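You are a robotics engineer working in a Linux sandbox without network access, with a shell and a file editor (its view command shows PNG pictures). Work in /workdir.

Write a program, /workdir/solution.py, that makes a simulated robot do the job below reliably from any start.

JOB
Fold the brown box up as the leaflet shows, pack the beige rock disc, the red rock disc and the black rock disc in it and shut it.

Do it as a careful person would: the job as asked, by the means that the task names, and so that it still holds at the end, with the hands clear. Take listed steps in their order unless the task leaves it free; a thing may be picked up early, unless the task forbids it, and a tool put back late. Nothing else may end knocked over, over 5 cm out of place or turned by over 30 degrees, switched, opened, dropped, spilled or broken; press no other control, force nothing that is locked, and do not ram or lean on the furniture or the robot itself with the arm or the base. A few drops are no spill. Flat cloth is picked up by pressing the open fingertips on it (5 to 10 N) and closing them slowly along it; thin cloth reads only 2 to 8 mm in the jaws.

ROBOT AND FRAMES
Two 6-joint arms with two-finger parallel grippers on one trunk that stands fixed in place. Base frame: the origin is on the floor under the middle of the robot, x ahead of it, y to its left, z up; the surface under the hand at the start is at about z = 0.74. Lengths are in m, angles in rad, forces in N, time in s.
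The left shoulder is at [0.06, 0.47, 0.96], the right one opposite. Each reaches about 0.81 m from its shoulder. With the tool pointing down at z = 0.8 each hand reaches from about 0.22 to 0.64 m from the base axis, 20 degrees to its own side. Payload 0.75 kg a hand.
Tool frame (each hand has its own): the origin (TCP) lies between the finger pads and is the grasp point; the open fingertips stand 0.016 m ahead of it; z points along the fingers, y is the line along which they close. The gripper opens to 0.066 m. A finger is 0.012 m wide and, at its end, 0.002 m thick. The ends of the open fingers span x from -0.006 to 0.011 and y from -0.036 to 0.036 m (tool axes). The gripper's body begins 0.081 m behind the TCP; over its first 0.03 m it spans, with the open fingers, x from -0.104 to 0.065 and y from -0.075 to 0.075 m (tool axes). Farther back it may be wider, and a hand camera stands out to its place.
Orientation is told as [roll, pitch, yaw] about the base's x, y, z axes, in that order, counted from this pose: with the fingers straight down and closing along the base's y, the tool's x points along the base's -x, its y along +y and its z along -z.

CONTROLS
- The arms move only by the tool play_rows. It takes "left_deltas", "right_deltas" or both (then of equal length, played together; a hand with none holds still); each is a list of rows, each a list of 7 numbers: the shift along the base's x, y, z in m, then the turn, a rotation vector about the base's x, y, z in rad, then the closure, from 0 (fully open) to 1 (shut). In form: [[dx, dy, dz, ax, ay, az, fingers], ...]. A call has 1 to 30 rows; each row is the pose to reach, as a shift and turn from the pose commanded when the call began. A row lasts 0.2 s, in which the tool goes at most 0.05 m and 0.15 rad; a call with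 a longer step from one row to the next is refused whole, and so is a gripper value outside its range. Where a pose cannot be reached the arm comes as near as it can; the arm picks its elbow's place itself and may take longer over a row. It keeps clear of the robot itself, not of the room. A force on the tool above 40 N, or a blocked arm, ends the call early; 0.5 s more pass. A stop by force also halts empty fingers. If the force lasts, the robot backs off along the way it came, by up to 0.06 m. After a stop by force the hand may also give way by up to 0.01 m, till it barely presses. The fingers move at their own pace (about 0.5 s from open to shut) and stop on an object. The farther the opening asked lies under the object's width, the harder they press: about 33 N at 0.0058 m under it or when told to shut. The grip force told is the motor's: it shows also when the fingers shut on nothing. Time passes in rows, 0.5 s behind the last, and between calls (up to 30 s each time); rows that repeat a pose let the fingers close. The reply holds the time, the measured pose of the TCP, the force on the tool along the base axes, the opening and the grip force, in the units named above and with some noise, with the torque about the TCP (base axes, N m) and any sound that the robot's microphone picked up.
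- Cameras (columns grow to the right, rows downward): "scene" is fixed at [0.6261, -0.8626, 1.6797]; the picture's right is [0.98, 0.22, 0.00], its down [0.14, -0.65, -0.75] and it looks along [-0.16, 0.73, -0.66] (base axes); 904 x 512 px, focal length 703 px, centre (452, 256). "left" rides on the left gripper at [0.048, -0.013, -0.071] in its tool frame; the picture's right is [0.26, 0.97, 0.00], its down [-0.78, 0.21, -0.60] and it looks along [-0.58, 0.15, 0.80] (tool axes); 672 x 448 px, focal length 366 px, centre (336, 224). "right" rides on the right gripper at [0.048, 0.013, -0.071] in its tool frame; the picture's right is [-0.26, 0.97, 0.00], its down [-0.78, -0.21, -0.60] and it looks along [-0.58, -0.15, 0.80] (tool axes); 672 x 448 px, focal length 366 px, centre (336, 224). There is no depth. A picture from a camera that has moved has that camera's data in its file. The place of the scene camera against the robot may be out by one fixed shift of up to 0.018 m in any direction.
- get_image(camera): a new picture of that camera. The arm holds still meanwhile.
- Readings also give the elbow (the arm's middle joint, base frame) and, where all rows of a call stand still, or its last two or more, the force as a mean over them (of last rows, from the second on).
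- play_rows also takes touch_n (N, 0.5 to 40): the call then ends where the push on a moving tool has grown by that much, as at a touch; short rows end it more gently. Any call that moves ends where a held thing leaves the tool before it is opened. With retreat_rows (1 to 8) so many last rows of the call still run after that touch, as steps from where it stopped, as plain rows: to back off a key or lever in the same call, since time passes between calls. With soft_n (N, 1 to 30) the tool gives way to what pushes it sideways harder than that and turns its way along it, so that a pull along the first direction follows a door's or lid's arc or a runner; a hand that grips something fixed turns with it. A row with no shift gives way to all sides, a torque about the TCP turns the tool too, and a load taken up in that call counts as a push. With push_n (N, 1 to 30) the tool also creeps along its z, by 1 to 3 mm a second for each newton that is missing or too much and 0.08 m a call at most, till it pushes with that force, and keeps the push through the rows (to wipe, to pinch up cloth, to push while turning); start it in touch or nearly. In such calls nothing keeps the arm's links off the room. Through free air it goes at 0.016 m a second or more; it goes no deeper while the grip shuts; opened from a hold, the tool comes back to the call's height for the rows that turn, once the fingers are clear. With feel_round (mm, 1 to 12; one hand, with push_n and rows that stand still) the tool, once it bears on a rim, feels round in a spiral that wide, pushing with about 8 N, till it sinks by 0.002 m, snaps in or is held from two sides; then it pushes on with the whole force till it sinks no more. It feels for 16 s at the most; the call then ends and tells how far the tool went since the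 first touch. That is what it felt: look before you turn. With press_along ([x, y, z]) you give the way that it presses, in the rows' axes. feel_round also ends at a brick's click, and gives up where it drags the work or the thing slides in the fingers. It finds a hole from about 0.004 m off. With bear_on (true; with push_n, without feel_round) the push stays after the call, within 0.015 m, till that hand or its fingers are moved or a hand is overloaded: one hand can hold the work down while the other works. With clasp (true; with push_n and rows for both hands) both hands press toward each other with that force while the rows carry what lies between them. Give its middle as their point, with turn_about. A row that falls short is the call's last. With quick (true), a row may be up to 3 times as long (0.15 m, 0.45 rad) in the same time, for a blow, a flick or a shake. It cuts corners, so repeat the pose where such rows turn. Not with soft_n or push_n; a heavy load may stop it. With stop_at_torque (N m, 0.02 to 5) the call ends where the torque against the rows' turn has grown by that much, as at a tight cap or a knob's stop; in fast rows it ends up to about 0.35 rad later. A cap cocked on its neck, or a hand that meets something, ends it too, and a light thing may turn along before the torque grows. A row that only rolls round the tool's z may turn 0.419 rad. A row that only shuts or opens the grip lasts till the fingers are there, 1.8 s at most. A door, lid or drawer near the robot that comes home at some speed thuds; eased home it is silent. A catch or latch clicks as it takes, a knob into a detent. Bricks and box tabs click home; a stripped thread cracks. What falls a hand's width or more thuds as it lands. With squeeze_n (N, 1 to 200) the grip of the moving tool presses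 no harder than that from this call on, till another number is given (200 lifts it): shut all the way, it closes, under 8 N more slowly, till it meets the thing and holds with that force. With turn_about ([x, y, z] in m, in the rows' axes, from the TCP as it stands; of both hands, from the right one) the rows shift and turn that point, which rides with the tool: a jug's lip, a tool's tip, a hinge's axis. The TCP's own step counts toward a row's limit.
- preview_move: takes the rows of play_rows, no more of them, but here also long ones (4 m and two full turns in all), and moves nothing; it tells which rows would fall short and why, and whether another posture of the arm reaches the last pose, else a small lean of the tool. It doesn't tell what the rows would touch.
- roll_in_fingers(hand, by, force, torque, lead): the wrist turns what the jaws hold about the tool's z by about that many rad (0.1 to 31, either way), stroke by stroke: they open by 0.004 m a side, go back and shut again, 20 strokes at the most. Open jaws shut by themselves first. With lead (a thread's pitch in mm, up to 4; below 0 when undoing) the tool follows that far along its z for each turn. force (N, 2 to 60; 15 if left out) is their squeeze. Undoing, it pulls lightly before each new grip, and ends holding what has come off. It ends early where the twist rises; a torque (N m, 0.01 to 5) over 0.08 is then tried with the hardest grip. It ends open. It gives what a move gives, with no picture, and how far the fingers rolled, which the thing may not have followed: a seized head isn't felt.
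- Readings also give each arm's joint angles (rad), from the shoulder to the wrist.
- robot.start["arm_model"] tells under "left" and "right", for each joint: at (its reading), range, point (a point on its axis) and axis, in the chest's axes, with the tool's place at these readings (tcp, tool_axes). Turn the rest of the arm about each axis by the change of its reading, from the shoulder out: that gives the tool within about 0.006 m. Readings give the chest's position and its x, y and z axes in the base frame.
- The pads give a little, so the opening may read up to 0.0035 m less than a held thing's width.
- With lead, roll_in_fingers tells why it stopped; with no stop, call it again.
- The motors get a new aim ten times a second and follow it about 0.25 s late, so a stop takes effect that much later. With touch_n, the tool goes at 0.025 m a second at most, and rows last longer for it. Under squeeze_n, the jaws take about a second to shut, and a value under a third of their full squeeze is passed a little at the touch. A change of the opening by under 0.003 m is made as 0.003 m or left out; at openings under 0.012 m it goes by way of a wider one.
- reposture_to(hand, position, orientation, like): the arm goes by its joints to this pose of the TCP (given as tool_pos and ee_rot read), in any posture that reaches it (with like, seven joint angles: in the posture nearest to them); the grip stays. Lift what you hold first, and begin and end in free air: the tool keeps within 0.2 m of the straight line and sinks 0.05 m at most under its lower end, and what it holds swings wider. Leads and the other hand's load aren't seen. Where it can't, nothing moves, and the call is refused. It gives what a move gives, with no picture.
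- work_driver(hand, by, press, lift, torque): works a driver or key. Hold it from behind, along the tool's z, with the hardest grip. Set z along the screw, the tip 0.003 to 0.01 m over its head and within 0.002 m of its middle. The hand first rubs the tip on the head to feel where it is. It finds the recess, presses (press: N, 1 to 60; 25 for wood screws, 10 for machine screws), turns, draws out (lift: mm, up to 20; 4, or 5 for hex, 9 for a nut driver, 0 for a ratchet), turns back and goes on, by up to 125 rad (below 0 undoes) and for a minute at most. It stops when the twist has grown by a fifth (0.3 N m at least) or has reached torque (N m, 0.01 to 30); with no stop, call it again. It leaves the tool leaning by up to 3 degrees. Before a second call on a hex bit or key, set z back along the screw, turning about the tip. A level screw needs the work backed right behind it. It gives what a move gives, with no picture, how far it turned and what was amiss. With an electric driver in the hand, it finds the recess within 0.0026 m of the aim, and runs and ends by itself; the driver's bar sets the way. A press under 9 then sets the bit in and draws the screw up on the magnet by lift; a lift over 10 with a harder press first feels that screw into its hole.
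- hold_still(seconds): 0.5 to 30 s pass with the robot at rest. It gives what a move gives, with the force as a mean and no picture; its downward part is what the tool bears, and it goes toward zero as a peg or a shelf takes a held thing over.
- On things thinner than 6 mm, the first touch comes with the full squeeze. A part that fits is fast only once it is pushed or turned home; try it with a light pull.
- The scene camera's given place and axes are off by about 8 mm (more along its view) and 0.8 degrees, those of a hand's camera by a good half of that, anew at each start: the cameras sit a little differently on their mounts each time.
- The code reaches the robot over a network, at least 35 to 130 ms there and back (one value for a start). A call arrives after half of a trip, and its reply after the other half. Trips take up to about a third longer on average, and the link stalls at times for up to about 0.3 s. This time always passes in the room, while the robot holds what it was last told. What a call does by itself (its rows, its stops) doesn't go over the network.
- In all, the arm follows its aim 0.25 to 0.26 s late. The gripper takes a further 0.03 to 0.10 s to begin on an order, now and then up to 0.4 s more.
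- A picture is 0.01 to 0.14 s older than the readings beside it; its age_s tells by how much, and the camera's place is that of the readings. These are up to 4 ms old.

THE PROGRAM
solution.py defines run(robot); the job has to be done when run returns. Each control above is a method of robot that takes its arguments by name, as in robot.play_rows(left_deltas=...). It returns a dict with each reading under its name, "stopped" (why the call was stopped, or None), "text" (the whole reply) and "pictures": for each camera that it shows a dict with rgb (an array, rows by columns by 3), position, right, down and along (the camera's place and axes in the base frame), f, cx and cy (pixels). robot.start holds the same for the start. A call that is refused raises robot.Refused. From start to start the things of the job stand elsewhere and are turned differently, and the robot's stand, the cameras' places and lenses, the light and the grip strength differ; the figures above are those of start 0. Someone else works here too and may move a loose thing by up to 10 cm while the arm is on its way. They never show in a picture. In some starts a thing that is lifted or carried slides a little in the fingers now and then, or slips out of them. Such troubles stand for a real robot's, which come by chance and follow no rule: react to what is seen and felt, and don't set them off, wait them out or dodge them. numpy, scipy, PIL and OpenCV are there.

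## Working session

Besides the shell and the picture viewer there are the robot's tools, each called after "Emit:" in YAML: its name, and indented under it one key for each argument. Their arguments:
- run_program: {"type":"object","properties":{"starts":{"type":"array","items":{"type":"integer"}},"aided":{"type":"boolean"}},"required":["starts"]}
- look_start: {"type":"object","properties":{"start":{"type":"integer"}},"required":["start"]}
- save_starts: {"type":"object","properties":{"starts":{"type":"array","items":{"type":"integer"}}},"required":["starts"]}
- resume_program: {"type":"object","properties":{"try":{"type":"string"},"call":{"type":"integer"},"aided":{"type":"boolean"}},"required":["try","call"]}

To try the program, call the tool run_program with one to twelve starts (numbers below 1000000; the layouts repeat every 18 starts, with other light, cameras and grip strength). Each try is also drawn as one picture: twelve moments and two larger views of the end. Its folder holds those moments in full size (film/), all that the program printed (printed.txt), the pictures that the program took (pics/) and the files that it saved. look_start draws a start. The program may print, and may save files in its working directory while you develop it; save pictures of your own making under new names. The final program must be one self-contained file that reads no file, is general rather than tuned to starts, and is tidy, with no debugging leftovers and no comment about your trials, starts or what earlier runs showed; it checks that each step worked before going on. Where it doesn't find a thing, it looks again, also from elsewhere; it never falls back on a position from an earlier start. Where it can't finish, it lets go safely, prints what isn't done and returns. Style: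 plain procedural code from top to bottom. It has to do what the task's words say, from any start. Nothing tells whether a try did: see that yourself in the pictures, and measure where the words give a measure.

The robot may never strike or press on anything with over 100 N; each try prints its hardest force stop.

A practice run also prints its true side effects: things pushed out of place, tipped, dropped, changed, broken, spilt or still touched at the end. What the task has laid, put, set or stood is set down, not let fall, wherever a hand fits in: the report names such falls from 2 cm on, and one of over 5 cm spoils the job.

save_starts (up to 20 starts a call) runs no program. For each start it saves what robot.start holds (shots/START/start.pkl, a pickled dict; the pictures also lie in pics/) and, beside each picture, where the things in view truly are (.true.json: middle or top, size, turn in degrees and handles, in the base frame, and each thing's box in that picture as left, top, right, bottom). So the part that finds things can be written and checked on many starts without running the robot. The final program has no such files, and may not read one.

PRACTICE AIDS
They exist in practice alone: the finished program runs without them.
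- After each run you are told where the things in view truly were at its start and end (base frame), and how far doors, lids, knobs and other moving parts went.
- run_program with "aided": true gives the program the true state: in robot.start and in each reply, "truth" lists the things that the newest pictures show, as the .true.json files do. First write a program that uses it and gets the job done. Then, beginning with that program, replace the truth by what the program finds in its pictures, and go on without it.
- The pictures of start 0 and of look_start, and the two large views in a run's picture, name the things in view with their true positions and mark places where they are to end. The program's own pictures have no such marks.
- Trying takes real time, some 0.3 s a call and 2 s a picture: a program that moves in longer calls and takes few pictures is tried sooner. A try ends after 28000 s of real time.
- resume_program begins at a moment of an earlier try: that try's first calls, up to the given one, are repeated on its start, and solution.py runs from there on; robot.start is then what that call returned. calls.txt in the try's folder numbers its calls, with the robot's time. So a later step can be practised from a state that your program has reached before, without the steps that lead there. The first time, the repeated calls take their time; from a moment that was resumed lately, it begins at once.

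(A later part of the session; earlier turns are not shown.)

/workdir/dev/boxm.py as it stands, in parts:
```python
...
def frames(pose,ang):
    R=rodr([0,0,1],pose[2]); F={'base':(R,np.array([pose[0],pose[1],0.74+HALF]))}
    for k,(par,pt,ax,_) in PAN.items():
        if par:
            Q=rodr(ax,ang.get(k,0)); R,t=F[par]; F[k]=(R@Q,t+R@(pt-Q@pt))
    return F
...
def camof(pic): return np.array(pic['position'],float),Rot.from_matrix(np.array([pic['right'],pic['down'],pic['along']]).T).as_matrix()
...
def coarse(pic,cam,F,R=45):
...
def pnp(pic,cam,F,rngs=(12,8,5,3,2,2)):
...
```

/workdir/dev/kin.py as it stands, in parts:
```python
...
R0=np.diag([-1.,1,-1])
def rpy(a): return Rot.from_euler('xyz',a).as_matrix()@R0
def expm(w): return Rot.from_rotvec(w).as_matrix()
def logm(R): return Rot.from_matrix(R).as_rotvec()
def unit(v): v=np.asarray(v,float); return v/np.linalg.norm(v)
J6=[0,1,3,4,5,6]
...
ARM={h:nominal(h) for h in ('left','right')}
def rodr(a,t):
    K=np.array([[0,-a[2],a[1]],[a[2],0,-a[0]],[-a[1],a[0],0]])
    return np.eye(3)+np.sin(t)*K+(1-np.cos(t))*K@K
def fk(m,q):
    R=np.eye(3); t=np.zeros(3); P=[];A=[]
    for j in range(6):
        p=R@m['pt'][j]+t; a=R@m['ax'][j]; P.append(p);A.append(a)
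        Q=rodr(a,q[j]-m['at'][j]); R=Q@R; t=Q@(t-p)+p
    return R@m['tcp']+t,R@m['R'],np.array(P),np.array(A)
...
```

```bash
cd /workdir; cat > dev/lib.py <<'EOF'
import pickle, os
from boxm import *
from scipy.optimize import least_squares
np.set_printoptions(precision=4,suppress=True,linewidth=200)
HANDS=('left','right'); SIDE={'left':1,'right':-1}
TIP=np.array([0.003,0,0.016]); OPEN=0.066
FRIC=np.array([1.5,13.5,7,3.5,3.5,2])*1e-3
S=dict()
def Rx(a): return rodr([1,0,0],a)
def Ry(a): return rodr([0,1,0],a)
def Rz(a): return rodr([0,0,1],a)
def wrap(a): return (a+np.pi)%(2*np.pi)-np.pi
def aik(h,p,R,near=None):
    s=SIDE[h]; w=p-0.1998*R[:,2]-[0.06,0.47*s,0.96]; L1,L2,b=0.30586,0.2999,np.arctan2(0.0596,0.3)
    az=np.arctan2(w[1],w[0]); r=np.hypot(w[0],w[1]); d=np.linalg.norm(w); dd=np.clip(d,0.05,L1+L2-1e-4)
    q2=np.pi/2-np.arctan2(w[2],r)-np.arccos((L1**2+dd**2-L2**2)/(2*L1*dd))-b
    q3=np.pi-np.arccos((L1**2+L2**2-dd**2)/(2*L1*L2))+b
    M=(Rz(az)@Ry(q2+q3-np.pi/2)).T@R@ARM[h]['R'].T
    q5=np.arccos(np.clip(M[0,0],-1,1)); a4=np.arctan2(M[1,0],-M[2,0]); a6=np.arctan2(M[0,1],M[0,2])
    q=np.array([-s*az,q2,q3,-s*a4,q5,-s*a6]); alt=np.r_[q[:3],wrap(q[3]+np.pi),-q5,wrap(q[5]+np.pi)]
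    if near is not None and np.abs(alt-near).sum()<np.abs(q-near).sum(): q=alt
    rg=ARM[h]['rng']
    return q,min((q-rg[:,0]).min(),(rg[:,1]-q).min(),(L1+L2-d)*10)
def start(robot,state=None):
    S.update(robot=robot,r=robot.start,n=0)
    if state and os.path.exists(state): S.update(pickle.load(open(state,'rb')))
    else:
        S.update(cal={h:np.zeros(12) for h in HANDS},scene=np.zeros(6),ang={},box=None,grip={h:0. for h in HANDS},
          cmd={h:(np.array(robot.start[h+'_tool_pos']),R0.copy()) for h in HANDS},bias={h:np.zeros(6) for h in HANDS},last=robot.start)
        S['aim']={h:tool(h) for h in HANDS}; S['dir']={h:np.zeros(6) for h in HANDS}
def save(name):
    S['last']={k:v for k,v in S['last'].items() if k!='pictures'}
    pickle.dump({k:v for k,v in S.items() if k not in('robot','r')},open(name+'.pkl','wb')); print('SAVED',name,'t',S['last']['t'],'calls',S['n'])
def joints(h,r=None):
    r=r or S['last']; return np.array(r[h+'_joint angles'])[J6]
def tool(h,q=None,cal=None):
    cal=S['cal'][h] if cal is None else cal
    return fk(ARM[h],(joints(h) if q is None else q)+cal[:6])[:2]
def call(name,**kw):
    r=getattr(S['robot'],name)(**kw); S['n']+=1
    if 't' in r and 'left_tool_pos' in r: S['last']=r
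    return r
def picture(c):
    r=call('get_image',camera=c); pic=r['pictures'][c]; pic['name']=c; pic['truth']=r.get('truth')
    if c!='scene':
        pic['q']=joints(c); p,R,_,_=fk(ARM[c],pic['q']); c0=camof(pic); pic['mount']=(R.T@(c0[0]-p),R.T@c0[1])
    return pic
def camera(pic,cal=None):
    c=pic['name']
    if c=='scene':
        x=S['scene'] if cal is None else cal; c0=camof(pic); return c0[0]+x[:3],expm(x[3:])@c0[1]
    x=S['cal'][c] if cal is None else cal; p,R=tool(c,pic['q'],x)
    return p+R@(pic['mount'][0]+x[6:9]),R@expm(x[9:12])@pic['mount'][1]
# ---- motion
def between(a,b,step,turn=0.12):
    d=b[0]-a[0]; w=logm(b[1]@a[1].T); n=int(max(1,np.ceil(np.linalg.norm(d)/step),np.ceil(np.linalg.norm(w)/turn)))
    return [(a[0]+d*k/n,expm(w*k/n)@a[1]) for k in range(1,n+1)]
def play(paths,grips=None,ff=1.0,**kw):
    """paths: hand -> list of true TCP poses, one for each row"""
    n=max(len(p) for p in paths.values()); plan={}
    for h,path in paths.items():
        path=list(path)+[path[-1]]*(n-len(path)); q0=aik(h,*S['aim'][h],joints(h))[0]; out=[]
        g=(grips or {}).get(h,S['grip'][h]); g=[g]*n if np.isscalar(g) else list(g)+[g[-1]]*(n-len(g))
        for T,gk in zip(path,g):
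            q,room=aik(h,*T,q0)
            if room<0: print('!! out of reach',h,T[0],q,room)
            s=np.tanh((q-q0)/0.002); q0=q
            out.append((fk(ARM[h],q-S['cal'][h][:6]+S['bias'][h]+ff*FRIC*s)[:2],gk,T))
        plan[h]=out
    for i in range(0,n,30):
        rows={}
        for h,out in plan.items():
            p0,Ra=S['cmd'][h]; rows[h+'_deltas']=[[*map(float,C[0]-p0),*map(float,logm(C[1]@Ra.T)),float(g)] for C,g,_ in out[i:i+30]]
        r=call('play_rows',**rows,**kw)
        for h,out in plan.items(): S['cmd'][h],S['grip'][h],S['aim'][h]=out[:i+30][-1]
        extra=[l for l in r['text'].split('\n') if not l.startswith(('t:','left_','right_','chest','left joints','right joints'))]
        if r['stopped'] or extra: print('  >>',r['stopped'],extra)
        if r['stopped']:
            for h in plan: S['cmd'][h]=fk(ARM[h],joints(h))[:2]; S['aim'][h]=tool(h)
            break
    return r
def go(h,T,grip=None,step=0.035,**kw):
    path=between(S['aim'][h],T,step)
    return play({h:path+[T]*0},None if grip is None else {h:grip},**kw)
def err(h):
    p,R=tool(h); return p-S['aim'][h][0]
def settle(h,tol=0.001,n=4):
    T=S['aim'][h]
    for k in range(n):
        if np.linalg.norm(err(h))<tol: break
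        qt=aik(h,*T,joints(h))[0]-S['cal'][h][:6]; e=qt-joints(h)
        qc=aik(h,*S['cmd'][h],joints(h))[0]; off=qc-joints(h)-S['bias'][h]
        S['bias'][h]=S['bias'][h]+off-np.clip(off,-FRIC,FRIC)
        push=S['bias'][h]+FRIC*np.tanh(e/0.001)
        C=fk(ARM[h],qt+push)[:2]; p0,Ra=S['cmd'][h]
        call('play_rows',**{h+'_deltas':[[*map(float,C[0]-p0),*map(float,logm(C[1]@Ra.T)),float(S['grip'][h])]]}); S['cmd'][h]=C
    return err(h)
# ---- box frame
def B(p):
    b=S['box']; return Rz(b[2])@np.asarray(p,float)+[b[0],b[1],0.74]
def toB(p):
    b=S['box']; return Rz(-b[2])@(p-[b[0],b[1],0.74])
def dirB(v): return Rz(S['box'][2])@np.asarray(v,float)
def axes(z,y):
    z=unit(z); y=unit(np.asarray(y,float)-z*np.dot(y,z)); return np.c_[np.cross(y,z),y,z]
def lean(az,tilt):
    a,t=np.radians([az,tilt]); return np.array([np.cos(a)*np.sin(t),np.sin(a)*np.sin(t),-np.cos(t)])
def hdir(az): a=np.radians(az); return np.array([np.cos(a),np.sin(a),0])
def at(p,R,y=0):
    """pose with the fingertip (at tool y) on the box point p; R in box axes"""
    Rw=Rz(S['box'][2])@R; return B(p)-Rw@(TIP+[0,y,0]),Rw
def tipB(h,y=0):
    p,R=tool(h); return toB(p+R@(TIP+[0,y,0]))
def true_state(pic,show=True):
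    out={}
    for t in pic['truth'] or []:
        if 'now' in t: out[t['name'][10:]]=t['now']
        if t['name']=='brown box': out['box']=t['centre']+[t['yaw'],t['tilt']]
    if show: print('   truth',{k:v for k,v in out.items() if k=='box' or abs(v)>0.5})
    return out
# ---- calibration
def calibrate(pics):
    F=frames(S['box'],{}); obs=[]; b0=np.array(S['box'])
    for pic in pics:
        cam,O,res,H=pnp(pic,coarse(pic,camera(pic),F),F)
        if H is None or len(O)<60 or np.median(abs(res))>0.5: print('bad view',pic['name'],len(O)); continue
        C=np.linalg.inv(H)*1.0+np.diag([0.0004**2]*3+[0.0015**2]*3)
        obs.append((pic,cam,np.linalg.cholesky(np.linalg.inv(C)).T))
    sig=np.r_[[0.03,0.015,0.02,0.05,0.03,0.04,.004,.004,.004,.007,.007,.002]*2,[.02]*3,[.015]*3,1,1,1]
    def res(x):
        Q=Rz(x[32]); o=np.r_[b0[:2],0]; out=[]
        for pic,cam,W in obs:
            c=camera(pic,{'left':x[:12],'right':x[12:24],'scene':x[24:30]}[pic['name']])
            out.append(W@np.r_[Q.T@(c[0]-o-[x[30],x[31],0])+o-cam[0],logm(Q.T@c[1]@cam[1].T)])
        return np.r_[np.concatenate(out),x/sig]
    x=least_squares(res,np.zeros(33),loss='soft_l1',f_scale=2,x_scale=sig).x
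    S['cal']={'left':x[:12],'right':x[12:24]}; S['scene']=x[24:30]; S['box']=b0+x[30:]
    print('calibrated',len(obs),'rms',np.sqrt(np.mean(res(x)[:-33]**2)),'box',S['box'][:2],np.degrees(S['box'][2]))
    for h in HANDS: S['aim'][h]=fk(ARM[h],aik(h,*S['aim'][h],joints(h))[0]+S['cal'][h][:6])[:2]; print(h,np.degrees(x[:6] if h=='left' else x[12:18]))
PARK={'left':np.array([0.33,0.36,1.05]),'right':np.array([0.35,-0.36,1.05])}
def path_ok(h,a,b,q):
    for T in between(a,b,0.03):
        q,room=aik(h,*T,q)
        if room<0.08 or q[4]<0.25: return None
    return q
def survey(nv=8):
    play({h:between(S['aim'][h],(PARK[h],R0),0.035) for h in HANDS})
    pics=[picture('scene')]; b=true_state(pics[0])['box']; S['box']=np.array([b[0],b[1],np.radians(b[3])])
    rng=np.random.default_rng(1); c=B([0,0,0]); Y=dirB([0,1,0])
    for h in HANDS:
        n=0; s=SIDE[h]; cam=np.array([0.048,-0.013*s,-0.071]); look=unit(unit([-0.577,0.153*s,0.802])-0.2*np.array([-.776,.205*s,-.596]))
        while n<nv:
            R=Rz(rng.uniform(-1.2,1.2)+(0.2 if s>0 else 0.9))@rpy([rng.uniform(-.6,.6),rng.uniform(-.4,.7),0])
            p=c+Y*rng.uniform(0,0.1)-R@look*rng.uniform(0.2,0.32)-R@cam
            if p[2]<0.82 or p[0]<0.25 or (p-R[:,2]*0.12)[0]<0.28 or (p-c)@Y>0.15 or (p-R[:,2]*0.15-c)@Y>0.15: continue
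            if path_ok(h,S['aim'][h],(p,R),joints(h)) is None: continue
            go(h,(p,R)); e0=err(h); pics.append(picture(h)); n+=1
            print(h,'err',e0*1e3,[np.round(settle(h,n=1)*1e3,1) for _ in range(3)],S['bias'][h]*1e3)
        go(h,(PARK[h],R0))
    calibrate(pics)
EOF
cat > dev/t6.py <<'EOF'
import sys; sys.path.insert(0,'dev')
from lib import *
for h in HANDS:
    for k in range(3):
        q=np.random.uniform([-1,-.3,.5,-2,.2,-2],[1,1,2,2,2,2]); p,R,_,_=fk(ARM[h],q); print(aik(h,p,R)[0]-q)
EOF
python3 dev/t6.py
cat > solution.py <<'EOF'
import sys; sys.path.insert(0,'/workdir/dev')
from lib import *
def run(robot):
    start(robot); survey(); save('cal')
EOF
```

```text
[-0.  0. -0.  0.  0.  0.]
[ 0.  0. -0. -0.  0.  0.]
[-0. -0. -0. -0.  0.  0.]
[ 0.  0. -0. -0.  0.  0.]
[-0.  0. -0.  0.  0. -0.]
[ 0.  0. -0. -0.  0.  0.]
```

Emit:
run_program:
  starts: [17]
  aided: true

```text
start 17: the program ran to its end; ended at 75 s after 76 calls; force stops 0; side effects: none; picture: runs/005_start17/film.png
truly, at the start (base frame, m): brown box middle [0.323, 0.096, 0.741], turned -53.0 degrees; rock disc middle [0.495, -0.156, 0.753], turned -60.0 degrees; brown box inside top [0.325, 0.097, 0.743], turned -53.0 degrees; rock disc middle [0.552, -0.099, 0.753], turned -45.0 degrees; rock disc middle [0.608, -0.043, 0.753], turned -30.0 degrees; brown box back wall middle [0.39, 0.147, 0.741], turned to -0.0 degrees (shut 90.0, open 0.0); brown box front wall middle [0.257, 0.046, 0.741], turned to -0.0 degrees (shut 90.0, open 0.0); brown box right side middle [0.395, 0.002, 0.741], turned to 0.0 degrees (shut 90.0, open 0.0); brown box wall top middle [0.237, 0.031, 0.741], turned to -0.0 degrees (shut 90.0, open 0.0); brown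 box right front ear middle [0.327, -0.049, 0.741], turned to -0.0 degrees (shut 90.0, open 0.0); brown box right back ear middle [0.461, 0.053, 0.741], turned to 0.0 degrees (shut 90.0, open 0.0); brown box left side middle [0.252, 0.19, 0.741], turned to 0.0 degrees (shut 90.0, open 0.0); brown box inner wall middle [0.218, 0.016, 0.741], turned to 0.0 degrees (shut 90.0, open 0.0); brown box lid middle [0.452, 0.194, 0.741], turned to -0.0 degrees (shut 90.0, open 0.0); brown box left back ear middle [0.318, 0.24, 0.741], turned to 0.0 degrees (shut 90.0, open 0.0); brown box left front ear middle [0.184, 0.138, 0.741], turned to -0.0 degrees (shut 90.0, open 0.0)
truly, at the end (base frame, m): brown box middle [0.323, 0.096, 0.741], turned -53.0 degrees; rock disc middle [0.495, -0.156, 0.753], turned -60.0 degrees; brown box inside top [0.325, 0.097, 0.743], turned -53.0 degrees; rock disc middle [0.552, -0.099, 0.753], turned -45.0 degrees; rock disc middle [0.608, -0.043, 0.753], turned -30.0 degrees; brown box left lid wing middle [0.389, 0.281, 0.741], turned to 0.0 degrees (shut 90.0, open 0.0); brown box left back ear middle [0.318, 0.24, 0.741], turned to 0.0 degrees (shut 90.0, open 0.0); brown box left side middle [0.252, 0.19, 0.741], turned to 0.0 degrees (shut 90.0, open 0.0); brown box lid middle [0.452, 0.194, 0.741], turned to -0.0 degrees (shut 90.0, open 0.0); brown box lid flap middle [0.51, 0.239, 0.741], turned to 0.0 degrees (shut 90.0, open 0.0); brown box back wall middle [0.39, 0.147, 0.741], turned to -0.0 degrees (shut 90.0, open 0.0); brown box left front ear middle [0.184, 0.138, 0.741], turned to -0.0 degrees (shut 90.0, open 0.0); brown box right front ear middle [0.327, -0.049, 0.741], turned to -0.0 degrees (shut 90.0, open 0.0);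 disc box leaflet middle [0.712, 0.37, 0.873], turned -35.0 degrees; brown box right lid wing middle [0.519, 0.11, 0.741], turned to 0.0 degrees (shut 90.0, open 0.0)
truly, parts that move: brown box back wall turns from 90 (shut) to 0 (open) degrees: -0 at the start, -0 to -0 on the way, -0 at the end; brown box front wall turns from 90 (shut) to 0 (open) degrees: -0 at the start, -0 to -0 on the way, -0 at the end; brown box right side turns from 90 (shut) to 0 (open) degrees: 0 at the start, 0 to 0 on the way, 0 at the end; brown box wall top turns from 90 (shut) to 0 (open) degrees: -0 at the start, -0 to -0 on the way, -0 at the end; brown box right front ear turns from 90 (shut) to 0 (open) degrees: -0 at the start, -0 to -0 on the way, -0 at the end; brown box right back ear turns from 90 (shut) to 0 (open) degrees: 0 at the start, 0 to 0 on the way, 0 at the end; brown box left side turns from 90 (shut) to 0 (open) degrees: 0 at the start, 0 to 0 on the way, 0 at the end; brown box inner wall turns from 90 (shut) to 0 (open) degrees: 0 at the start, 0 to 0 on the way, 0 at the end
0.2,  0.1, -0.4])] [ -2.3532  -7.8272   5.5955  -0.2857 -22.9192   9.4919]
left err [1.2195 3.2141 4.8705] [array([-0.5,  1.2,  3.5]), array([ 1.2,  0.8, -0. ]), array([0.9, 0.2, 0. ])] [  5.8175   5.5633  -1.7554  17.5609 -23.4555 -15.3164]
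left err [ 0.2436 -4.945   0.0438] [array([-0. , -4.3,  0.1]), array([ 0.1, -0.8,  1.9]), array([-1.5,  2.1, -1.8])] [ -3.0246  -3.5678  12.2734   5.9098 -24.5592  -3.3831]
left err [ 0.2662  4.4112 -0.5953] [array([-2.1,  3.1, -3.2]), array([ 0.3, -0.8,  0.5]), array([ 0.3, -0.8,  0.5])] [  7.6771   3.1491   0.2838  10.4312 -21.4062 -14.6536]
left err [-2.6688 -5.1337 -2.2846] [array([ 0.8, -1.8, -5.1]), array([ 0.3, -1.3, -0.4]), array([-1.2,  0.2,  0.5])] [ -0.4572 -16.5692  15.9902   2.2171 -21.4062  -7.7541]
left err [-2.4479  1.4631  0.5505] [array([-0.4, -0.9, -0.4]), array([-0.1, -0.6, -2.5]), array([-1. ,  0.9, -3.4])] [-3.3636 -7.2395 -9.1834 -0.4909 -8.997   7.5568]
right err [-6.8114 -2.4627 -7.1768] [array([0.2, 1. , 0.5]), array([0.5, 0.6, 0.1]), array([0.5, 0.6, 0.1])] [ -5.8155   0.9514 -20.7727   8.3225   0.      -9.6807]
right err [ 3.8598  1.2351 -1.3931] [array([ 1.8, -0.7, -6.1]), array([-1. ,  1. , -0.9]), array([-1.1,  0.9,  0.6])] [  1.4561 -17.9154   2.9436  13.8983 -12.3093 -13.1403]
right err [-3.189  -0.9792  1.2425] [array([-0.6, -0.6,  1.7]), array([-0.7,  1.2,  3.1]), array([ 1.1, -0.5, -1.3])] [ -1.7271  -6.0278  -7.1172   6.6094 -12.3218  -3.8705]
right err [ 4.3905  1.2992 -2.0676] [array([ 1.9, -0.4, -3.4]), array([-0.6,  0.6, -1.4]), array([-0.6,  0.5,  2.4])] [  4.5875 -19.261   -0.6056   3.123   -9.3738  -3.8705]
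right err [-1.7876 -1.3054  3.1873] [array([0.7, 1.4, 0.4]), array([0.3, 0.8, 0.4]), array([0.3, 0.8, 0.4])] [  3.1282  -5.4701 -15.2947   3.123   -1.3276   3.0705]
right err [-2.4217  2.7549 -0.3734] [array([0.4, 1.1, 2. ]), array([ 1.6, -0.3, -2.1]), array([-0.8, -2. , -4.8])] [ -4.2405 -16.9972   9.3134   6.1156 -14.0074  -7.6474]
right err [-0.7944 -0.8925 -1.9987] [array([ 1.2, -0.4,  0.3]), array([ 0.5, -1.8, -0.6]), array([-0.5, -1.3, -0.6])] [  0.1025 -19.6316   9.3134   1.681  -17.8973   0.055 ]
right err [0.7229 0.2361 0.5625] [array([0.7, 0.2, 0.6]), array([0.7, 0.2, 0.6]), array([0.7, 0.2, 0.6])] [  0.1025 -19.6316   9.3134   1.681  -17.8973   0.055 ]
calibrated 17 rms 0.5218150033857688 box [0.323  0.0981] -52.67871413143585
left [ 0.1329  0.465  -0.66   -0.7992  1.294   1.8684]
right [-1.6543 -0.3504  0.1355  5.0378  0.2784  2.764 ]
SAVED cal t 74.9 calls 76
```

```bash
cd /workdir; cat $(ls -d runs/* | tail -1)/printed.txt
```

```text
   truth {'box': [0.323, 0.096, 0.741, -53.0, 0]}
left err [-1.5038  3.9723 -3.2472] [array([ 0.9, -0.5,  1.9]), array([ 0.6, -1. , -3.1]), array([ 0. ,  0.6, -3.2])] [  1.5716  -7.5156  -7.143    0.5761 -12.0004  11.297 ]
left err [-0.8472 -0.8494  0.6115] [array([-1.1, -1.3,  1.8]), array([-0.1, -0.3,  1.2]), array([ 0.4,  0.7, -1.8])] [ -2.3532  -0.0618  -7.143   -1.9133 -11.498    7.061 ]
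left err [ 0.981  -0.3953 -0.1681] [array([-0.2,  0.1, -0.4]), array([-0.2,  0.1, -0.4]), array([-0.2,  0.1, -0.4])] [ -2.3532  -7.8272   5.5955  -0.2857 -22.9192   9.4919]
left err [1.2195 3.2141 4.8705] [array([-0.5,  1.2,  3.5]), array([ 1.2,  0.8, -0. ]), array([0.9, 0.2, 0. ])] [  5.8175   5.5633  -1.7554  17.5609 -23.4555 -15.3164]
left err [ 0.2436 -4.945   0.0438] [array([-0. , -4.3,  0.1]), array([ 0.1, -0.8,  1.9]), array([-1.5,  2.1, -1.8])] [ -3.0246  -3.5678  12.2734   5.9098 -24.5592  -3.3831]
left err [ 0.2662  4.4112 -0.5953] [array([-2.1,  3.1, -3.2]), array([ 0.3, -0.8,  0.5]), array([ 0.3, -0.8,  0.5])] [  7.6771   3.1491   0.2838  10.4312 -21.4062 -14.6536]
left err [-2.6688 -5.1337 -2.2846] [array([ 0.8, -1.8, -5.1]), array([ 0.3, -1.3, -0.4]), array([-1.2,  0.2,  0.5])] [ -0.4572 -16.5692  15.9902   2.2171 -21.4062  -7.7541]
left err [-2.4479  1.4631  0.5505] [array([-0.4, -0.9, -0.4]), array([-0.1, -0.6, -2.5]), array([-1. ,  0.9, -3.4])] [-3.3636 -7.2395 -9.1834 -0.4909 -8.997   7.5568]
right err [-6.8114 -2.4627 -7.1768] [array([0.2, 1. , 0.5]), array([0.5, 0.6, 0.1]), array([0.5, 0.6, 0.1])] [ -5.8155   0.9514 -20.7727   8.3225   0.      -9.6807]
right err [ 3.8598  1.2351 -1.3931] [array([ 1.8, -0.7, -6.1]), array([-1. ,  1. , -0.9]), array([-1.1,  0.9,  0.6])] [  1.4561 -17.9154   2.9436  13.8983 -12.3093 -13.1403]
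right err [-3.189  -0.9792  1.2425] [array([-0.6, -0.6,  1.7]), array([-0.7,  1.2,  3.1]), array([ 1.1, -0.5, -1.3])] [ -1.7271  -6.0278  -7.1172   6.6094 -12.3218  -3.8705]
right err [ 4.3905  1.2992 -2.0676] [array([ 1.9, -0.4, -3.4]), array([-0.6,  0.6, -1.4]), array([-0.6,  0.5,  2.4])] [  4.5875 -19.261   -0.6056   3.123   -9.3738  -3.8705]
right err [-1.7876 -1.3054  3.1873] [array([0.7, 1.4, 0.4]), array([0.3, 0.8, 0.4]), array([0.3, 0.8, 0.4])] [  3.1282  -5.4701 -15.2947   3.123   -1.3276   3.0705]
right err [-2.4217  2.7549 -0.3734] [array([0.4, 1.1, 2. ]), array([ 1.6, -0.3, -2.1]), array([-0.8, -2. , -4.8])] [ -4.2405 -16.9972   9.3134   6.1156 -14.0074  -7.6474]
right err [-0.7944 -0.8925 -1.9987] [array([ 1.2, -0.4,  0.3]), array([ 0.5, -1.8, -0.6]), array([-0.5, -1.3, -0.6])] [  0.1025 -19.6316   9.3134   1.681  -17.8973   0.055 ]
right err [0.7229 0.2361 0.5625] [array([0.7, 0.2, 0.6]), array([0.7, 0.2, 0.6]), array([0.7, 0.2, 0.6])] [  0.1025 -19.6316   9.3134   1.681  -17.8973   0.055 ]
calibrated 17 rms 0.5218150033857688 box [0.323  0.0981] -52.67871413143585
left [ 0.1329  0.465  -0.66   -0.7992  1.294   1.8684]
right [-1.6543 -0.3504  0.1355  5.0378  0.2784  2.764 ]
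SAVED cal t 74.9 calls 76
```

```bash
cd /workdir; cat > solution.py <<'EOF'
import sys; sys.path.insert(0,'/workdir/dev')
from lib import *
def run(robot):
    start(robot,'/workdir/runs/005_start17/cal.pkl')
    np.set_printoptions(precision=1)
    h='left'
    R=axes(lean(0,20),hdir(90)); T=at([0,0,0.06],R)
    S['bias'][h]*=0
    go(h,T,1,ff=0)
    def show(tag):
        qc=aik(h,*S['cmd'][h],joints(h))[0]; print(tag,S['last']['t'],'q',(joints(h)-q0)*1e3,'cmd-q',(qc-joints(h))*1e3,S['last'][h+'_ft_force'])
    q0=joints(h); show('arr')
    for k in range(4): call('hold_still',seconds=0.5*2**k); show('hold')
    qc0=aik(h,*S['cmd'][h],joints(h))[0]
    def step(dq,n=1):
        C=fk(ARM[h],qc0+dq)[:2]; p0,Ra=S['cmd'][h]
        call('play_rows',**{h+'_deltas':[[*map(float,C[0]-p0),*map(float,logm(C[1]@Ra.T)),1.]]*n}); S['cmd'][h]=C
    for a in (5,10,15,20,25,30,35,40,35,30,25,20,15,10,5,0,-5,-10,-20):
        step(np.array([1,-1,-1,1,1,1])*a*1e-3); show(f'step {a}')
        if a in (40,-20):
            for k in range(3): call('hold_still',seconds=1); show('hold')
    step(np.zeros(6))
    for z in (0.02,0.01,0.005,0,-0.005,-0.01,-0.015,-0.02,-0.025,-0.015,-0.005,0.005,0.015):
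        go(h,at([0,0,z],R),ff=0); print(z,tipB(h)*1e3,S['last'][h+'_ft_force'])
EOF
```

```text
(no output)
```

Emit:
resume_program:
  try: "runs/005_start17"
  call: 76
  aided: true

```text
start 17: the program ran to its end; ended at 125 s after 44 calls; force stops 1, the hardest at 48 N; side effects: none; picture: runs/006_start17/film.png
truly, at the start (base frame, m): brown box middle [0.323, 0.096, 0.741], turned -53.0 degrees; rock disc middle [0.495, -0.156, 0.753], turned -60.0 degrees; brown box inside top [0.325, 0.097, 0.743], turned -53.0 degrees; rock disc middle [0.552, -0.099, 0.753], turned -45.0 degrees; rock disc middle [0.608, -0.043, 0.753], turned -30.0 degrees; brown box back wall middle [0.39, 0.147, 0.741], turned to -0.0 degrees (shut 90.0, open 0.0); brown box front wall middle [0.257, 0.046, 0.741], turned to -0.0 degrees (shut 90.0, open 0.0); brown box right side middle [0.395, 0.002, 0.741], turned to 0.0 degrees (shut 90.0, open 0.0); brown box wall top middle [0.237, 0.031, 0.741], turned to -0.0 degrees (shut 90.0, open 0.0); brown box right front ear middle [0.327, -0.049, 0.741], turned to -0.0 degrees (shut 90.0, open 0.0); brown box right back ear middle [0.461, 0.053, 0.741], turned to 0.0 degrees (shut 90.0, open 0.0); brown box left side middle [0.252, 0.19, 0.741], turned to 0.0 degrees (shut 90.0, open 0.0); brown box inner wall middle [0.218, 0.016, 0.741], turned to 0.0 degrees (shut 90.0, open 0.0); brown box lid middle [0.452, 0.194, 0.741], turned to -0.0 degrees (shut 90.0, open 0.0); brown box left back ear middle [0.318, 0.24, 0.741], turned to 0.0 degrees (shut 90.0, open 0.0); brown box left front ear middle [0.184, 0.138, 0.741], turned to -0.0 degrees (shut 90.0, open 0.0)
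truly, at the end (base frame, m): brown box middle [0.327, 0.091, 0.742], turned -53.0 degrees; rock disc middle [0.495, -0.156, 0.753], turned -60.0 degrees; brown box inside top [0.328, 0.092, 0.743], turned -53.0 degrees; rock disc middle [0.552, -0.099, 0.753], turned -45.0 degrees; rock disc middle [0.608, -0.043, 0.753], turned -30.0 degrees; brown box back wall middle [0.393, 0.141, 0.742], turned to -0.0 degrees (shut 90.0, open 0.0); brown box front wall middle [0.26, 0.041, 0.742], turned to 0.0 degrees (shut 90.0, open 0.0); brown box left side middle [0.256, 0.185, 0.742], turned to 0.1 degrees (shut 90.0, open 0.0); brown box wall top middle [0.241, 0.026, 0.742], turned to -0.0 degrees (shut 90.0, open 0.0); brown box right side middle [0.398, -0.003, 0.742], turned to 0.0 degrees (shut 90.0, open 0.0); brown box left back ear middle [0.322, 0.235, 0.742], turned to 0.0 degrees (shut 90.0, open 0.0); brown box inner wall middle [0.221, 0.011, 0.742], turned to -0.0 degrees (shut 90.0, open 0.0); brown box left front ear middle [0.188, 0.134, 0.742], turned to 0.0 degrees (shut 90.0, open 0.0); brown box right back ear middle [0.464, 0.047, 0.742], turned to 0.0 degrees (shut 90.0, open 0.0); brown box right front ear middle [0.33, -0.055, 0.742], turned to 0.0 degrees (shut 90.0, open 0.0); brown box lid middle [0.456, 0.188, 0.742], turned to 0.0 degrees (shut 90.0, open 0.0)
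truly, parts that move: brown box back wall turns from 90 (shut) to 0 (open) degrees: -0 at the start, -0 to -0 on the way, -0 at the end; brown box front wall turns from 90 (shut) to 0 (open) degrees: -0 at the start, -0 to -0 on the way, 0 at the end; brown box right side turns from 90 (shut) to 0 (open) degrees: 0 at the start, 0 to 0 on the way, 0 at the end; brown box wall top turns from 90 (shut) to 0 (open) degrees: -0 at the start, -0 to -0 on the way, -0 at the end; brown box right front ear turns from 90 (shut) to 0 (open) degrees: -0 at the start, -0 to -0 on the way, 0 at the end; brown box right back ear turns from 90 (shut) to 0 (open) degrees: 0 at the start, 0 to 0 on the way, 0 at the end; brown box left side turns from 90 (shut) to 0 (open) degrees: 0 at the start, 0 to 0.1 on the way, 0.1 at the end; brown box inner wall turns from 90 (shut) to 0 (open) degrees: 0 at the start, 0 to 0 on the way, -0 at the end
6]
step 30 100.6 q [ 39. -25. -35.  27.  26.  31.] cmd-q [ -0.5   8.2  -0.9 -13.7 -26.5  20.6] [0.7, -1.3, 0.6]
step 25 101.4 q [ 33. -25. -30.  29.  14.  22.] cmd-q [  0.5  13.2  -0.9 -20.7 -19.5  24.6] [-0.2, -1.6, 1.9]
step 20 102.2 q [ 30. -25. -26.  19.  12.  24.] cmd-q [ -1.5  18.2   0.1 -15.7 -22.5  17.6] [-0.4, -0.6, 3.0]
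step 15 103.0 q [ 26. -20. -25.   6.  10.  24.] cmd-q [ -2.5  18.2   4.1  -7.7 -25.5  12.6] [0.2, -0.6, 1.8]
step 10 103.9 q [ 18. -11. -21.  10.   3.  14.] cmd-q [  0.5  14.2   5.1 -16.7 -23.5  17.6] [0.5, -0.9, 2.8]
step 5 104.7 q [ 14.  -6. -18.   0.   2.  12.] cmd-q [ -0.5  14.2   7.1 -11.7 -27.5  14.6] [0.0, 0.1, 1.7]
step 0 105.5 q [11. -6. -2. -2. -9.  8.] cmd-q [ -2.5  19.2  -3.9 -14.7 -21.5  13.6] [-0.6, -1.5, 2.4]
step -5 106.5 q [  9.   0.   1. -13. -14.   3.] cmd-q [ -5.5  18.2  -1.9  -8.7 -21.5  13.6] [-0.7, 0.2, 0.8]
step -10 107.3 q [ -2.   1.   8.  -6. -18. -13.] cmd-q [  0.5  22.2  -3.9 -20.7 -22.5  24.6] [-0.5, -0.5, 2.0]
step -20 108.1 q [-10.  13.  17. -21. -26. -14.] cmd-q [ -1.5  20.2  -2.9 -15.7 -24.5  15.6] [-0.9, -0.3, 1.3]
hold 109.7 q [-10.  15.  19. -25. -26. -14.] cmd-q [ -1.5  18.2  -4.9 -11.7 -24.5  15.6] [0.0, 0.7, 1.5]
hold 111.3 q [-10.  15.  19. -25. -26. -14.] cmd-q [ -1.5  18.2  -4.9 -11.7 -24.5  15.6] [-0.7, 0.1, 1.2]
hold 112.9 q [-10.  15.  19. -25. -26. -14.] cmd-q [ -1.5  18.2  -4.9 -11.7 -24.5  15.6] [0.5, -0.2, 1.8]
0.02 [-3.9  0.9 26.2] [-0.8, 1.1, 2.1]
0.01 [-3.8  0.8 14.7] [-0.7, 0.7, 2.5]
0.005 [-4.7  0.8  9.6] [1.2, 1.1, 1.7]
0 [-4.6  0.8  5.1] [-0.7, 2.4, 2.6]
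-0.005 [-3.4  0.8  4. ] [-3.5, 5.3, 12.2]
-0.01 [-0.5  0.6  4.4] [-3.3, 6.8, 19.8]
-0.015 [1.7 0.6 4.1] [-7.9, 11.6, 28.2]
-0.02 [4.4 0.4 3.9] [-9.4, 14.1, 32.0]
  >> stopped in row 1 (left hand): the force on the tool passed its limit at 48 N (the readings are from after the stop); the commanded pose is now the measured one ['stops so far: 1, the hardest at 48 N', 'stopped in row 1 (left hand): the force on the tool passed its limit at 48 N (the readings are from after the stop); the commanded pose is now the measured one']
-0.025 [8.7 0.2 5.1] [-0.1, -0.9, 0.3]
  >> None ['stops so far: 1, the hardest at 48 N']
-0.015 [ 9.3 -0.5  3.9] [-8.2, 11.4, 28.4]
  >> None ['stops so far: 1, the hardest at 48 N']
-0.005 [ 9.5 -0.5  4.5] [1.1, -2.8, 9.0]
  >> None ['stops so far: 1, the hardest at 48 N']
0.005 [ 4.  -0.1  4.7] [2.1, -3.5, 0.7]
  >> None ['stops so far: 1, the hardest at 48 N']
0.015 [-2.   0.3  7.3] [2.7, -4.1, -4.3]
```

```bash
cd /workdir; cat $(ls -d runs/* | tail -1)/printed.txt
```

```text
arr 77.8 q [0. 0. 0. 0. 0. 0.] cmd-q [  8.5  13.2  -5.9 -16.7 -30.5  21.6] [-2.0, 3.4, 1.0]
hold 78.9 q [ 0.  1. -2.  1. -4.  0.] cmd-q [  8.5  12.2  -3.9 -17.7 -26.5  21.6] [-2.2, 3.2, 1.6]
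hold 80.5 q [ 0.  3. -2.  1. -4.  0.] cmd-q [  8.5  10.2  -3.9 -17.7 -26.5  21.6] [-2.5, 2.4, 1.2]
hold 83.1 q [ 0.  3. -4.  1. -4.  0.] cmd-q [  8.5  10.2  -1.9 -17.7 -26.5  21.6] [-1.9, 2.3, 1.5]
hold 87.7 q [ 0.  3. -6.  1. -5.  0.] cmd-q [  8.5  10.2   0.1 -17.7 -25.5  21.6] [-2.0, 0.7, 1.1]
step 5 88.5 q [ 9.  3. -6. -2. -5. 14.] cmd-q [  4.5   5.2  -4.9  -9.7 -20.5  12.6] [0.8, -0.1, 0.7]
step 10 89.3 q [11.  3. -9.  8.  3. 12.] cmd-q [  7.5   0.2  -6.9 -14.7 -23.5  19.6] [-0.8, 2.0, -2.2]
step 15 90.2 q [ 18.   3. -16.   5.  10.  24.] cmd-q [  5.5  -4.8  -4.9  -6.7 -25.5  12.6] [0.2, 1.3, -2.8]
step 20 91.0 q [ 21.   3. -18.  17.  10.  21.] cmd-q [  7.5  -9.8  -7.9 -13.7 -20.5  20.6] [-0.2, -0.5, -4.2]
step 25 91.8 q [ 30.  -2. -23.  13.  17.  38.] cmd-q [  3.5  -9.8  -7.9  -4.7 -22.5   8.6] [0.7, 0.6, -3.5]
step 30 92.6 q [ 32.  -7. -26.  24.  22.  38.] cmd-q [  6.5  -9.8  -9.9 -10.7 -22.5  13.6] [-1.0, 0.0, -3.6]
step 35 93.4 q [ 42. -11. -33.  15.  28.  56.] cmd-q [  1.5 -10.8  -7.9   3.3 -23.5   0.6] [0.8, 0.1, -3.9]
step 40 94.2 q [ 44. -23. -35.  27.  29.  52.] cmd-q [  4.5  -3.8 -10.9  -3.7 -19.5   9.6] [2.1, -3.0, -1.9]
hold 95.8 q [ 46. -23. -35.  27.  29.  52.] cmd-q [  2.5  -3.8 -10.9  -3.7 -19.5   9.6] [1.8, -2.1, -2.7]
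hold 97.4 q [ 46. -23. -35.  27.  29.  52.] cmd-q [  2.5  -3.8 -10.9  -3.7 -19.5   9.6] [0.9, -1.6, -2.6]
hold 99.0 q [ 46. -25. -35.  27.  28.  52.] cmd-q [  2.5  -1.8 -10.9  -3.7 -18.5   9.6] [2.8, -2.5, -2.5]
step 35 99.8 q [ 42. -25. -35.  38.  31.  29.] cmd-q [  1.5   3.2  -5.9 -19.7 -26.5  27.6] [-1.6, 0.0, -1.6]
step 30 100.6 q [ 39. -25. -35.  27.  26.  31.] cmd-q [ -0.5   8.2  -0.9 -13.7 -26.5  20.6] [0.7, -1.3, 0.6]
step 25 101.4 q [ 33. -25. -30.  29.  14.  22.] cmd-q [  0.5  13.2  -0.9 -20.7 -19.5  24.6] [-0.2, -1.6, 1.9]
step 20 102.2 q [ 30. -25. -26.  19.  12.  24.] cmd-q [ -1.5  18.2   0.1 -15.7 -22.5  17.6] [-0.4, -0.6, 3.0]
step 15 103.0 q [ 26. -20. -25.   6.  10.  24.] cmd-q [ -2.5  18.2   4.1  -7.7 -25.5  12.6] [0.2, -0.6, 1.8]
step 10 103.9 q [ 18. -11. -21.  10.   3.  14.] cmd-q [  0.5  14.2   5.1 -16.7 -23.5  17.6] [0.5, -0.9, 2.8]
step 5 104.7 q [ 14.  -6. -18.   0.   2.  12.] cmd-q [ -0.5  14.2   7.1 -11.7 -27.5  14.6] [0.0, 0.1, 1.7]
step 0 105.5 q [11. -6. -2. -2. -9.  8.] cmd-q [ -2.5  19.2  -3.9 -14.7 -21.5  13.6] [-0.6, -1.5, 2.4]
step -5 106.5 q [  9.   0.   1. -13. -14.   3.] cmd-q [ -5.5  18.2  -1.9  -8.7 -21.5  13.6] [-0.7, 0.2, 0.8]
step -10 107.3 q [ -2.   1.   8.  -6. -18. -13.] cmd-q [  0.5  22.2  -3.9 -20.7 -22.5  24.6] [-0.5, -0.5, 2.0]
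step -20 108.1 q [-10.  13.  17. -21. -26. -14.] cmd-q [ -1.5  20.2  -2.9 -15.7 -24.5  15.6] [-0.9, -0.3, 1.3]
hold 109.7 q [-10.  15.  19. -25. -26. -14.] cmd-q [ -1.5  18.2  -4.9 -11.7 -24.5  15.6] [0.0, 0.7, 1.5]
hold 111.3 q [-10.  15.  19. -25. -26. -14.] cmd-q [ -1.5  18.2  -4.9 -11.7 -24.5  15.6] [-0.7, 0.1, 1.2]
hold 112.9 q [-10.  15.  19. -25. -26. -14.] cmd-q [ -1.5  18.2  -4.9 -11.7 -24.5  15.6] [0.5, -0.2, 1.8]
0.02 [-3.9  0.9 26.2] [-0.8, 1.1, 2.1]
0.01 [-3.8  0.8 14.7] [-0.7, 0.7, 2.5]
0.005 [-4.7  0.8  9.6] [1.2, 1.1, 1.7]
0 [-4.6  0.8  5.1] [-0.7, 2.4, 2.6]
-0.005 [-3.4  0.8  4. ] [-3.5, 5.3, 12.2]
-0.01 [-0.5  0.6  4.4] [-3.3, 6.8, 19.8]
-0.015 [1.7 0.6 4.1] [-7.9, 11.6, 28.2]
-0.02 [4.4 0.4 3.9] [-9.4, 14.1, 32.0]
  >> stopped in row 1 (left hand): the force on the tool passed its limit at 48 N (the readings are from after the stop); the commanded pose is now the measured one ['stops so far: 1, the hardest at 48 N', 'stopped in row 1 (left hand): the force on the tool passed its limit at 48 N (the readings are from after the stop); the commanded pose is now the measured one']
-0.025 [8.7 0.2 5.1] [-0.1, -0.9, 0.3]
  >> None ['stops so far: 1, the hardest at 48 N']
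-0.015 [ 9.3 -0.5  3.9] [-8.2, 11.4, 28.4]
  >> None ['stops so far: 1, the hardest at 48 N']
-0.005 [ 9.5 -0.5  4.5] [1.1, -2.8, 9.0]
  >> None ['stops so far: 1, the hardest at 48 N']
0.005 [ 4.  -0.1  4.7] [2.1, -3.5, 0.7]
  >> None ['stops so far: 1, the hardest at 48 N']
0.015 [-2.   0.3  7.3] [2.7, -4.1, -4.3]
```

```bash
cd /workdir; cat > dev/t5.py <<'EOF'
import pickle,sys; sys.path.insert(0,'dev')
from lib import *
np.set_printoptions(precision=1,suppress=True,linewidth=200)
def grav(m,q,th):
    p,R,P,A=fk(m,q)
    pts=[(1,0.79,P[1]*0.3+P[2]*0.7),(2,0.32,P[2]*.45+P[3]*.55),(3,0.41,P[3]*.5+P[4]*.5),(4,0.115,P[4]+R[:,2]*0.047),(5,th[0],P[4]+R[:,2]*th[1]+R[:,0]*th[2])]
    t=np.zeros(6)
    for j0,mm,c in pts:
        t[:j0+1]+=(np.cross(c-P[:j0+1],[0,0,-9.81*mm])*A[:j0+1]).sum(1)
    return t
DATA=[]
for s in (17,3,0):
  L=pickle.load(open(f'runs/004_start{s}/log.pkl','rb')); st=pickle.load(open(f'shots/{s}/start.pkl','rb'))
  for h in ('left','right'):
    m=ARM[h]; D=[d for d in L if d[0]==h][:30]; rows=[]
    for a,b in zip(D,D[1:]):
        q=np.array(b[2][h+'_joint angles'])[J6]; pa,Ra=a[3][h]; pb,Rb=b[3][h]
        qc=aik(h,pb,Rb,q)[0]; qe=aik(h,pb+(pa-pb)*0.1,expm(0.1*logm(Ra@Rb.T))@Rb,q)[0]
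        rows.append((q,pb,Rb,qc-qe))
    DATA.append((s,h,rows,joints(h,st),np.array(st[h+'_tool_pos'])))
for s,h,rows,q0,p0 in DATA:
    def f(x):
        out=[]
        for q,p,R,v in rows:
            qc=aik(h,p+x[12:15],R@expm(x[15:18]),q)[0]
            out.append(qc-q-x[:6]*np.tanh(v/0.006)+x[6:12]*grav(ARM[h],q,[0.6,0.11,x[18]]))
        return np.array(out)
    x0=np.zeros(19); x0[18]=-.01
    x=least_squares(lambda x:np.r_[f(x).ravel()/0.003,x[18]/0.02,x[6:12]/0.2],x0,loss='soft_l1').x
    print(s,h,'fric',x[:6]*1e3,'1/kp',x[7:12]*1e3,'off',x[12:18]*1e3,round(x[18]*1e3,1),'res',np.median(abs(f(x)),0)*1480)
    print('      start err',(aik(h,p0+x[12:15],R0@expm(x[15:18]),q0)[0]-q0+x[6:12]*grav(ARM[h],q0,[0.6,0.11,x[18]]))*1e3)
EOF
python3 dev/t5.py
```

```text
17 left fric [ 2.4 13.2  6.5  2.3  3.3  1.4] 1/kp [ 2.8  2.  12.9 10.1 98.1] off [ 0.   0.5  9.6  4.  -3.2  3.7] -8.1 res [2.1 2.9 5.6 2.4 4.9 3.1]
      start err [-1.1  3.2  0.6  0.3  1.5  0.1]
17 right fric [ 1.3 15.   5.8  1.5  3.7  4.2] 1/kp [ 2.1  2.7 21.2 16.7 22.3] off [-0.3  2.1  6.2 -4.4 -8.3 -4.1] -42.5 res [3.1 6.9 7.1 2.4 5.9 4.3]
      start err [ 3.6  1.5  4.   2.4 -3.9  4.5]
3 left fric [ 1.5 15.   7.5  3.7  3.8  2.6] 1/kp [ 3.8  0.2  8.7  1.3 54.1] off [-1.5  1.9 10.5  3.8 -2.6  5.1] -9.1 res [1.  4.2 3.6 2.3 3.4 2.5]
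      start err [ 0.4  7.2 -4.7 -0.1  4.4  0.1]
3 right fric [ 0.6 15.7  7.6  3.1  2.7  3.5] 1/kp [ 2.9  1.5 12.2  8.5 35.5] off [-1.  -0.   6.2 -3.7 -2.5 -3.9] -15.6 res [4.  2.3 4.8 2.3 3.1 3.4]
      start err [ 0.6  1.   1.4  0.8 -0.3 -2.1]
0 left fric [ 1.1 14.4  6.4  3.   4.   3.5] 1/kp [  3.2   1.4  11.9   1.4 128.6] off [-0.6  1.2  7.5  2.7 -2.9  1.8] -10.0 res [2.8 4.2 4.  2.1 3.5 2.2]
      start err [-0.8  1.2 -0.9 -0.   0.8  2.2]
0 right fric [-0.1 16.4  3.4  2.5  2.3  3.2] 1/kp [ 3.2  2.5  3.6  0.  -0.1] off [ 1.2  0.4 11.  -5.7 -4.  -3.2] -10.0 res [2.9 4.9 5.3 3.8 3.8 4.1]
      start err [-1.3  7.5 -3.8 -1.6  5.8 -0.5]
```

```bash
cd /workdir; python3 - <<'EOF'
s=open('dev/lib.py').read()
s=s.replace("FRIC=np.array([1.5,13.5,7,3.5,3.5,2])*1e-3","""FRIC=np.array([2,13.5,5.5,2.5,2.5,2])*1e-3
GIVE=np.array([0,3,1.8,12,6,70])*1e-3
def sag(h,q):
    p,R,P,A=fk(ARM[h],q); t=np.zeros(6)
    for j,m,c in [(1,0.79,P[1]*0.3+P[2]*0.7),(2,0.32,P[2]*.45+P[3]*.55),(3,0.41,P[3]*.5+P[4]*.5),(4,0.115,P[4]+R[:,2]*0.047),(5,0.6,P[4]+R[:,2]*0.11-R[:,0]*0.01)]:
        t[:j+1]+=(np.cross(c-P[:j+1],[0,0,-9.81*m])*A[:j+1]).sum(1)
    return t*GIVE""")
s=s.replace("S['aim']={h:tool(h) for h in HANDS}; S['dir']={h:np.zeros(6) for h in HANDS}","""S['aim']={h:tool(h) for h in HANDS}; S['dir']={h:np.zeros(6) for h in HANDS}
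        S['cmd']={h:(fk(ARM[h],joints(h)-sag(h,joints(h)))[0],R0.copy()) for h in HANDS}""")
s=s.replace("""            s=np.tanh((q-q0)/0.002); q0=q
            out.append((fk(ARM[h],q-S['cal'][h][:6]+S['bias'][h]+ff*FRIC*s)[:2],gk,T))""","""            S['dir'][h]=np.clip(S['dir'][h]+(q-q0)/0.003,-1,1); q0=q
            out.append((fk(ARM[h],q-S['cal'][h][:6]-sag(h,q)+S['bias'][h]+ff*FRIC*S['dir'][h])[:2],gk,T))""")
a=s.index("def settle"); b=s.index("# ---- box frame")
s=s[:a]+'''def qerr(h): return aik(h,*S['aim'][h],joints(h))[0]-S['cal'][h][:6]-joints(h)
def learn(h,gain=0.5):
    S['bias'][h]=S['bias'][h]+gain*np.clip(qerr(h),-0.02,0.02)
def settle(h,tol=0.0012,n=3):
    for k in range(n):
        if np.linalg.norm(err(h))<tol: break
        e=qerr(h); d=S['dir'][h]; new=np.where(abs(e)>0.002,np.sign(e),d)
        S['bias'][h]=S['bias'][h]+0.7*np.where(new*d>0,e,0.5*e); S['dir'][h]=new
        play({h:[S['aim'][h]]*2})
    return err(h)
'''+s[b:]
s=s.replace("""            print(h,'err',e0*1e3,[np.round(settle(h,n=1)*1e3,1) for _ in range(3)],S['bias'][h]*1e3)
""","""            print(h,'err',e0*1e3,S['bias'][h]*1e3); learn(h,0.35)
""").replace("return play({h:path+[T]*0}","return play({h:path+[T]*1}")
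s=s.replace("'left joints','right joints'","'left joints','right joints','stops so far','stopped in'")
open('dev/lib.py','w').write(s)
EOF
cat > solution.py <<'EOF'
import sys; sys.path.insert(0,'/workdir/dev')
from lib import *
def show(h,tag='',cam='scene',y=0):
    print(tag,h,'tip',np.round(tipB(h,y)*1e3,1),'err',np.round(Rz(-S['box'][2])@err(h)*1e3,1),'F',np.round(Rz(-S['box'][2])@S['last'][h+'_ft_force'],1))
    if cam: return true_state(picture(cam))
def run(robot):
    start(robot); survey(6); save('cal')
    RL=axes(lean(0,25),hdir(0)); RR=axes(lean(180,40),hdir(0))
    print(aik('left',*at([-0.03,0,0],RL)),aik('right',*at([0.15,-0.02,0],RR)),aik('right',*at([0.15,-0.02,0],axes(lean(180,40),hdir(180)))))
    go('left',at([-0.03,0,0.08],RL),1); go('left',at([-0.03,0,0.015],RL)); print(settle('left'))
    go('left',at([-0.03,0,-0.002],RL),step=0.006); show('left')
    if abs(aik('right',*at([0.15,-0.02,0],RR))[0][5])>2: RR=axes(lean(180,40),hdir(180))
    go('right',at([0.155,-0.02,0.1],RR),1); go('right',at([0.155,-0.02,0.012],RR)); print(settle('right'))
    go('right',at([0.155,-0.02,-0.002],RR),step=0.006); show('right')
    save('down')
    for x in (0.145,0.14,0.135,0.13,0.125):
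        go('right',at([x,-0.02,-0.001],RR),step=0.005); show('right')
EOF
```

```text
(no output)
```

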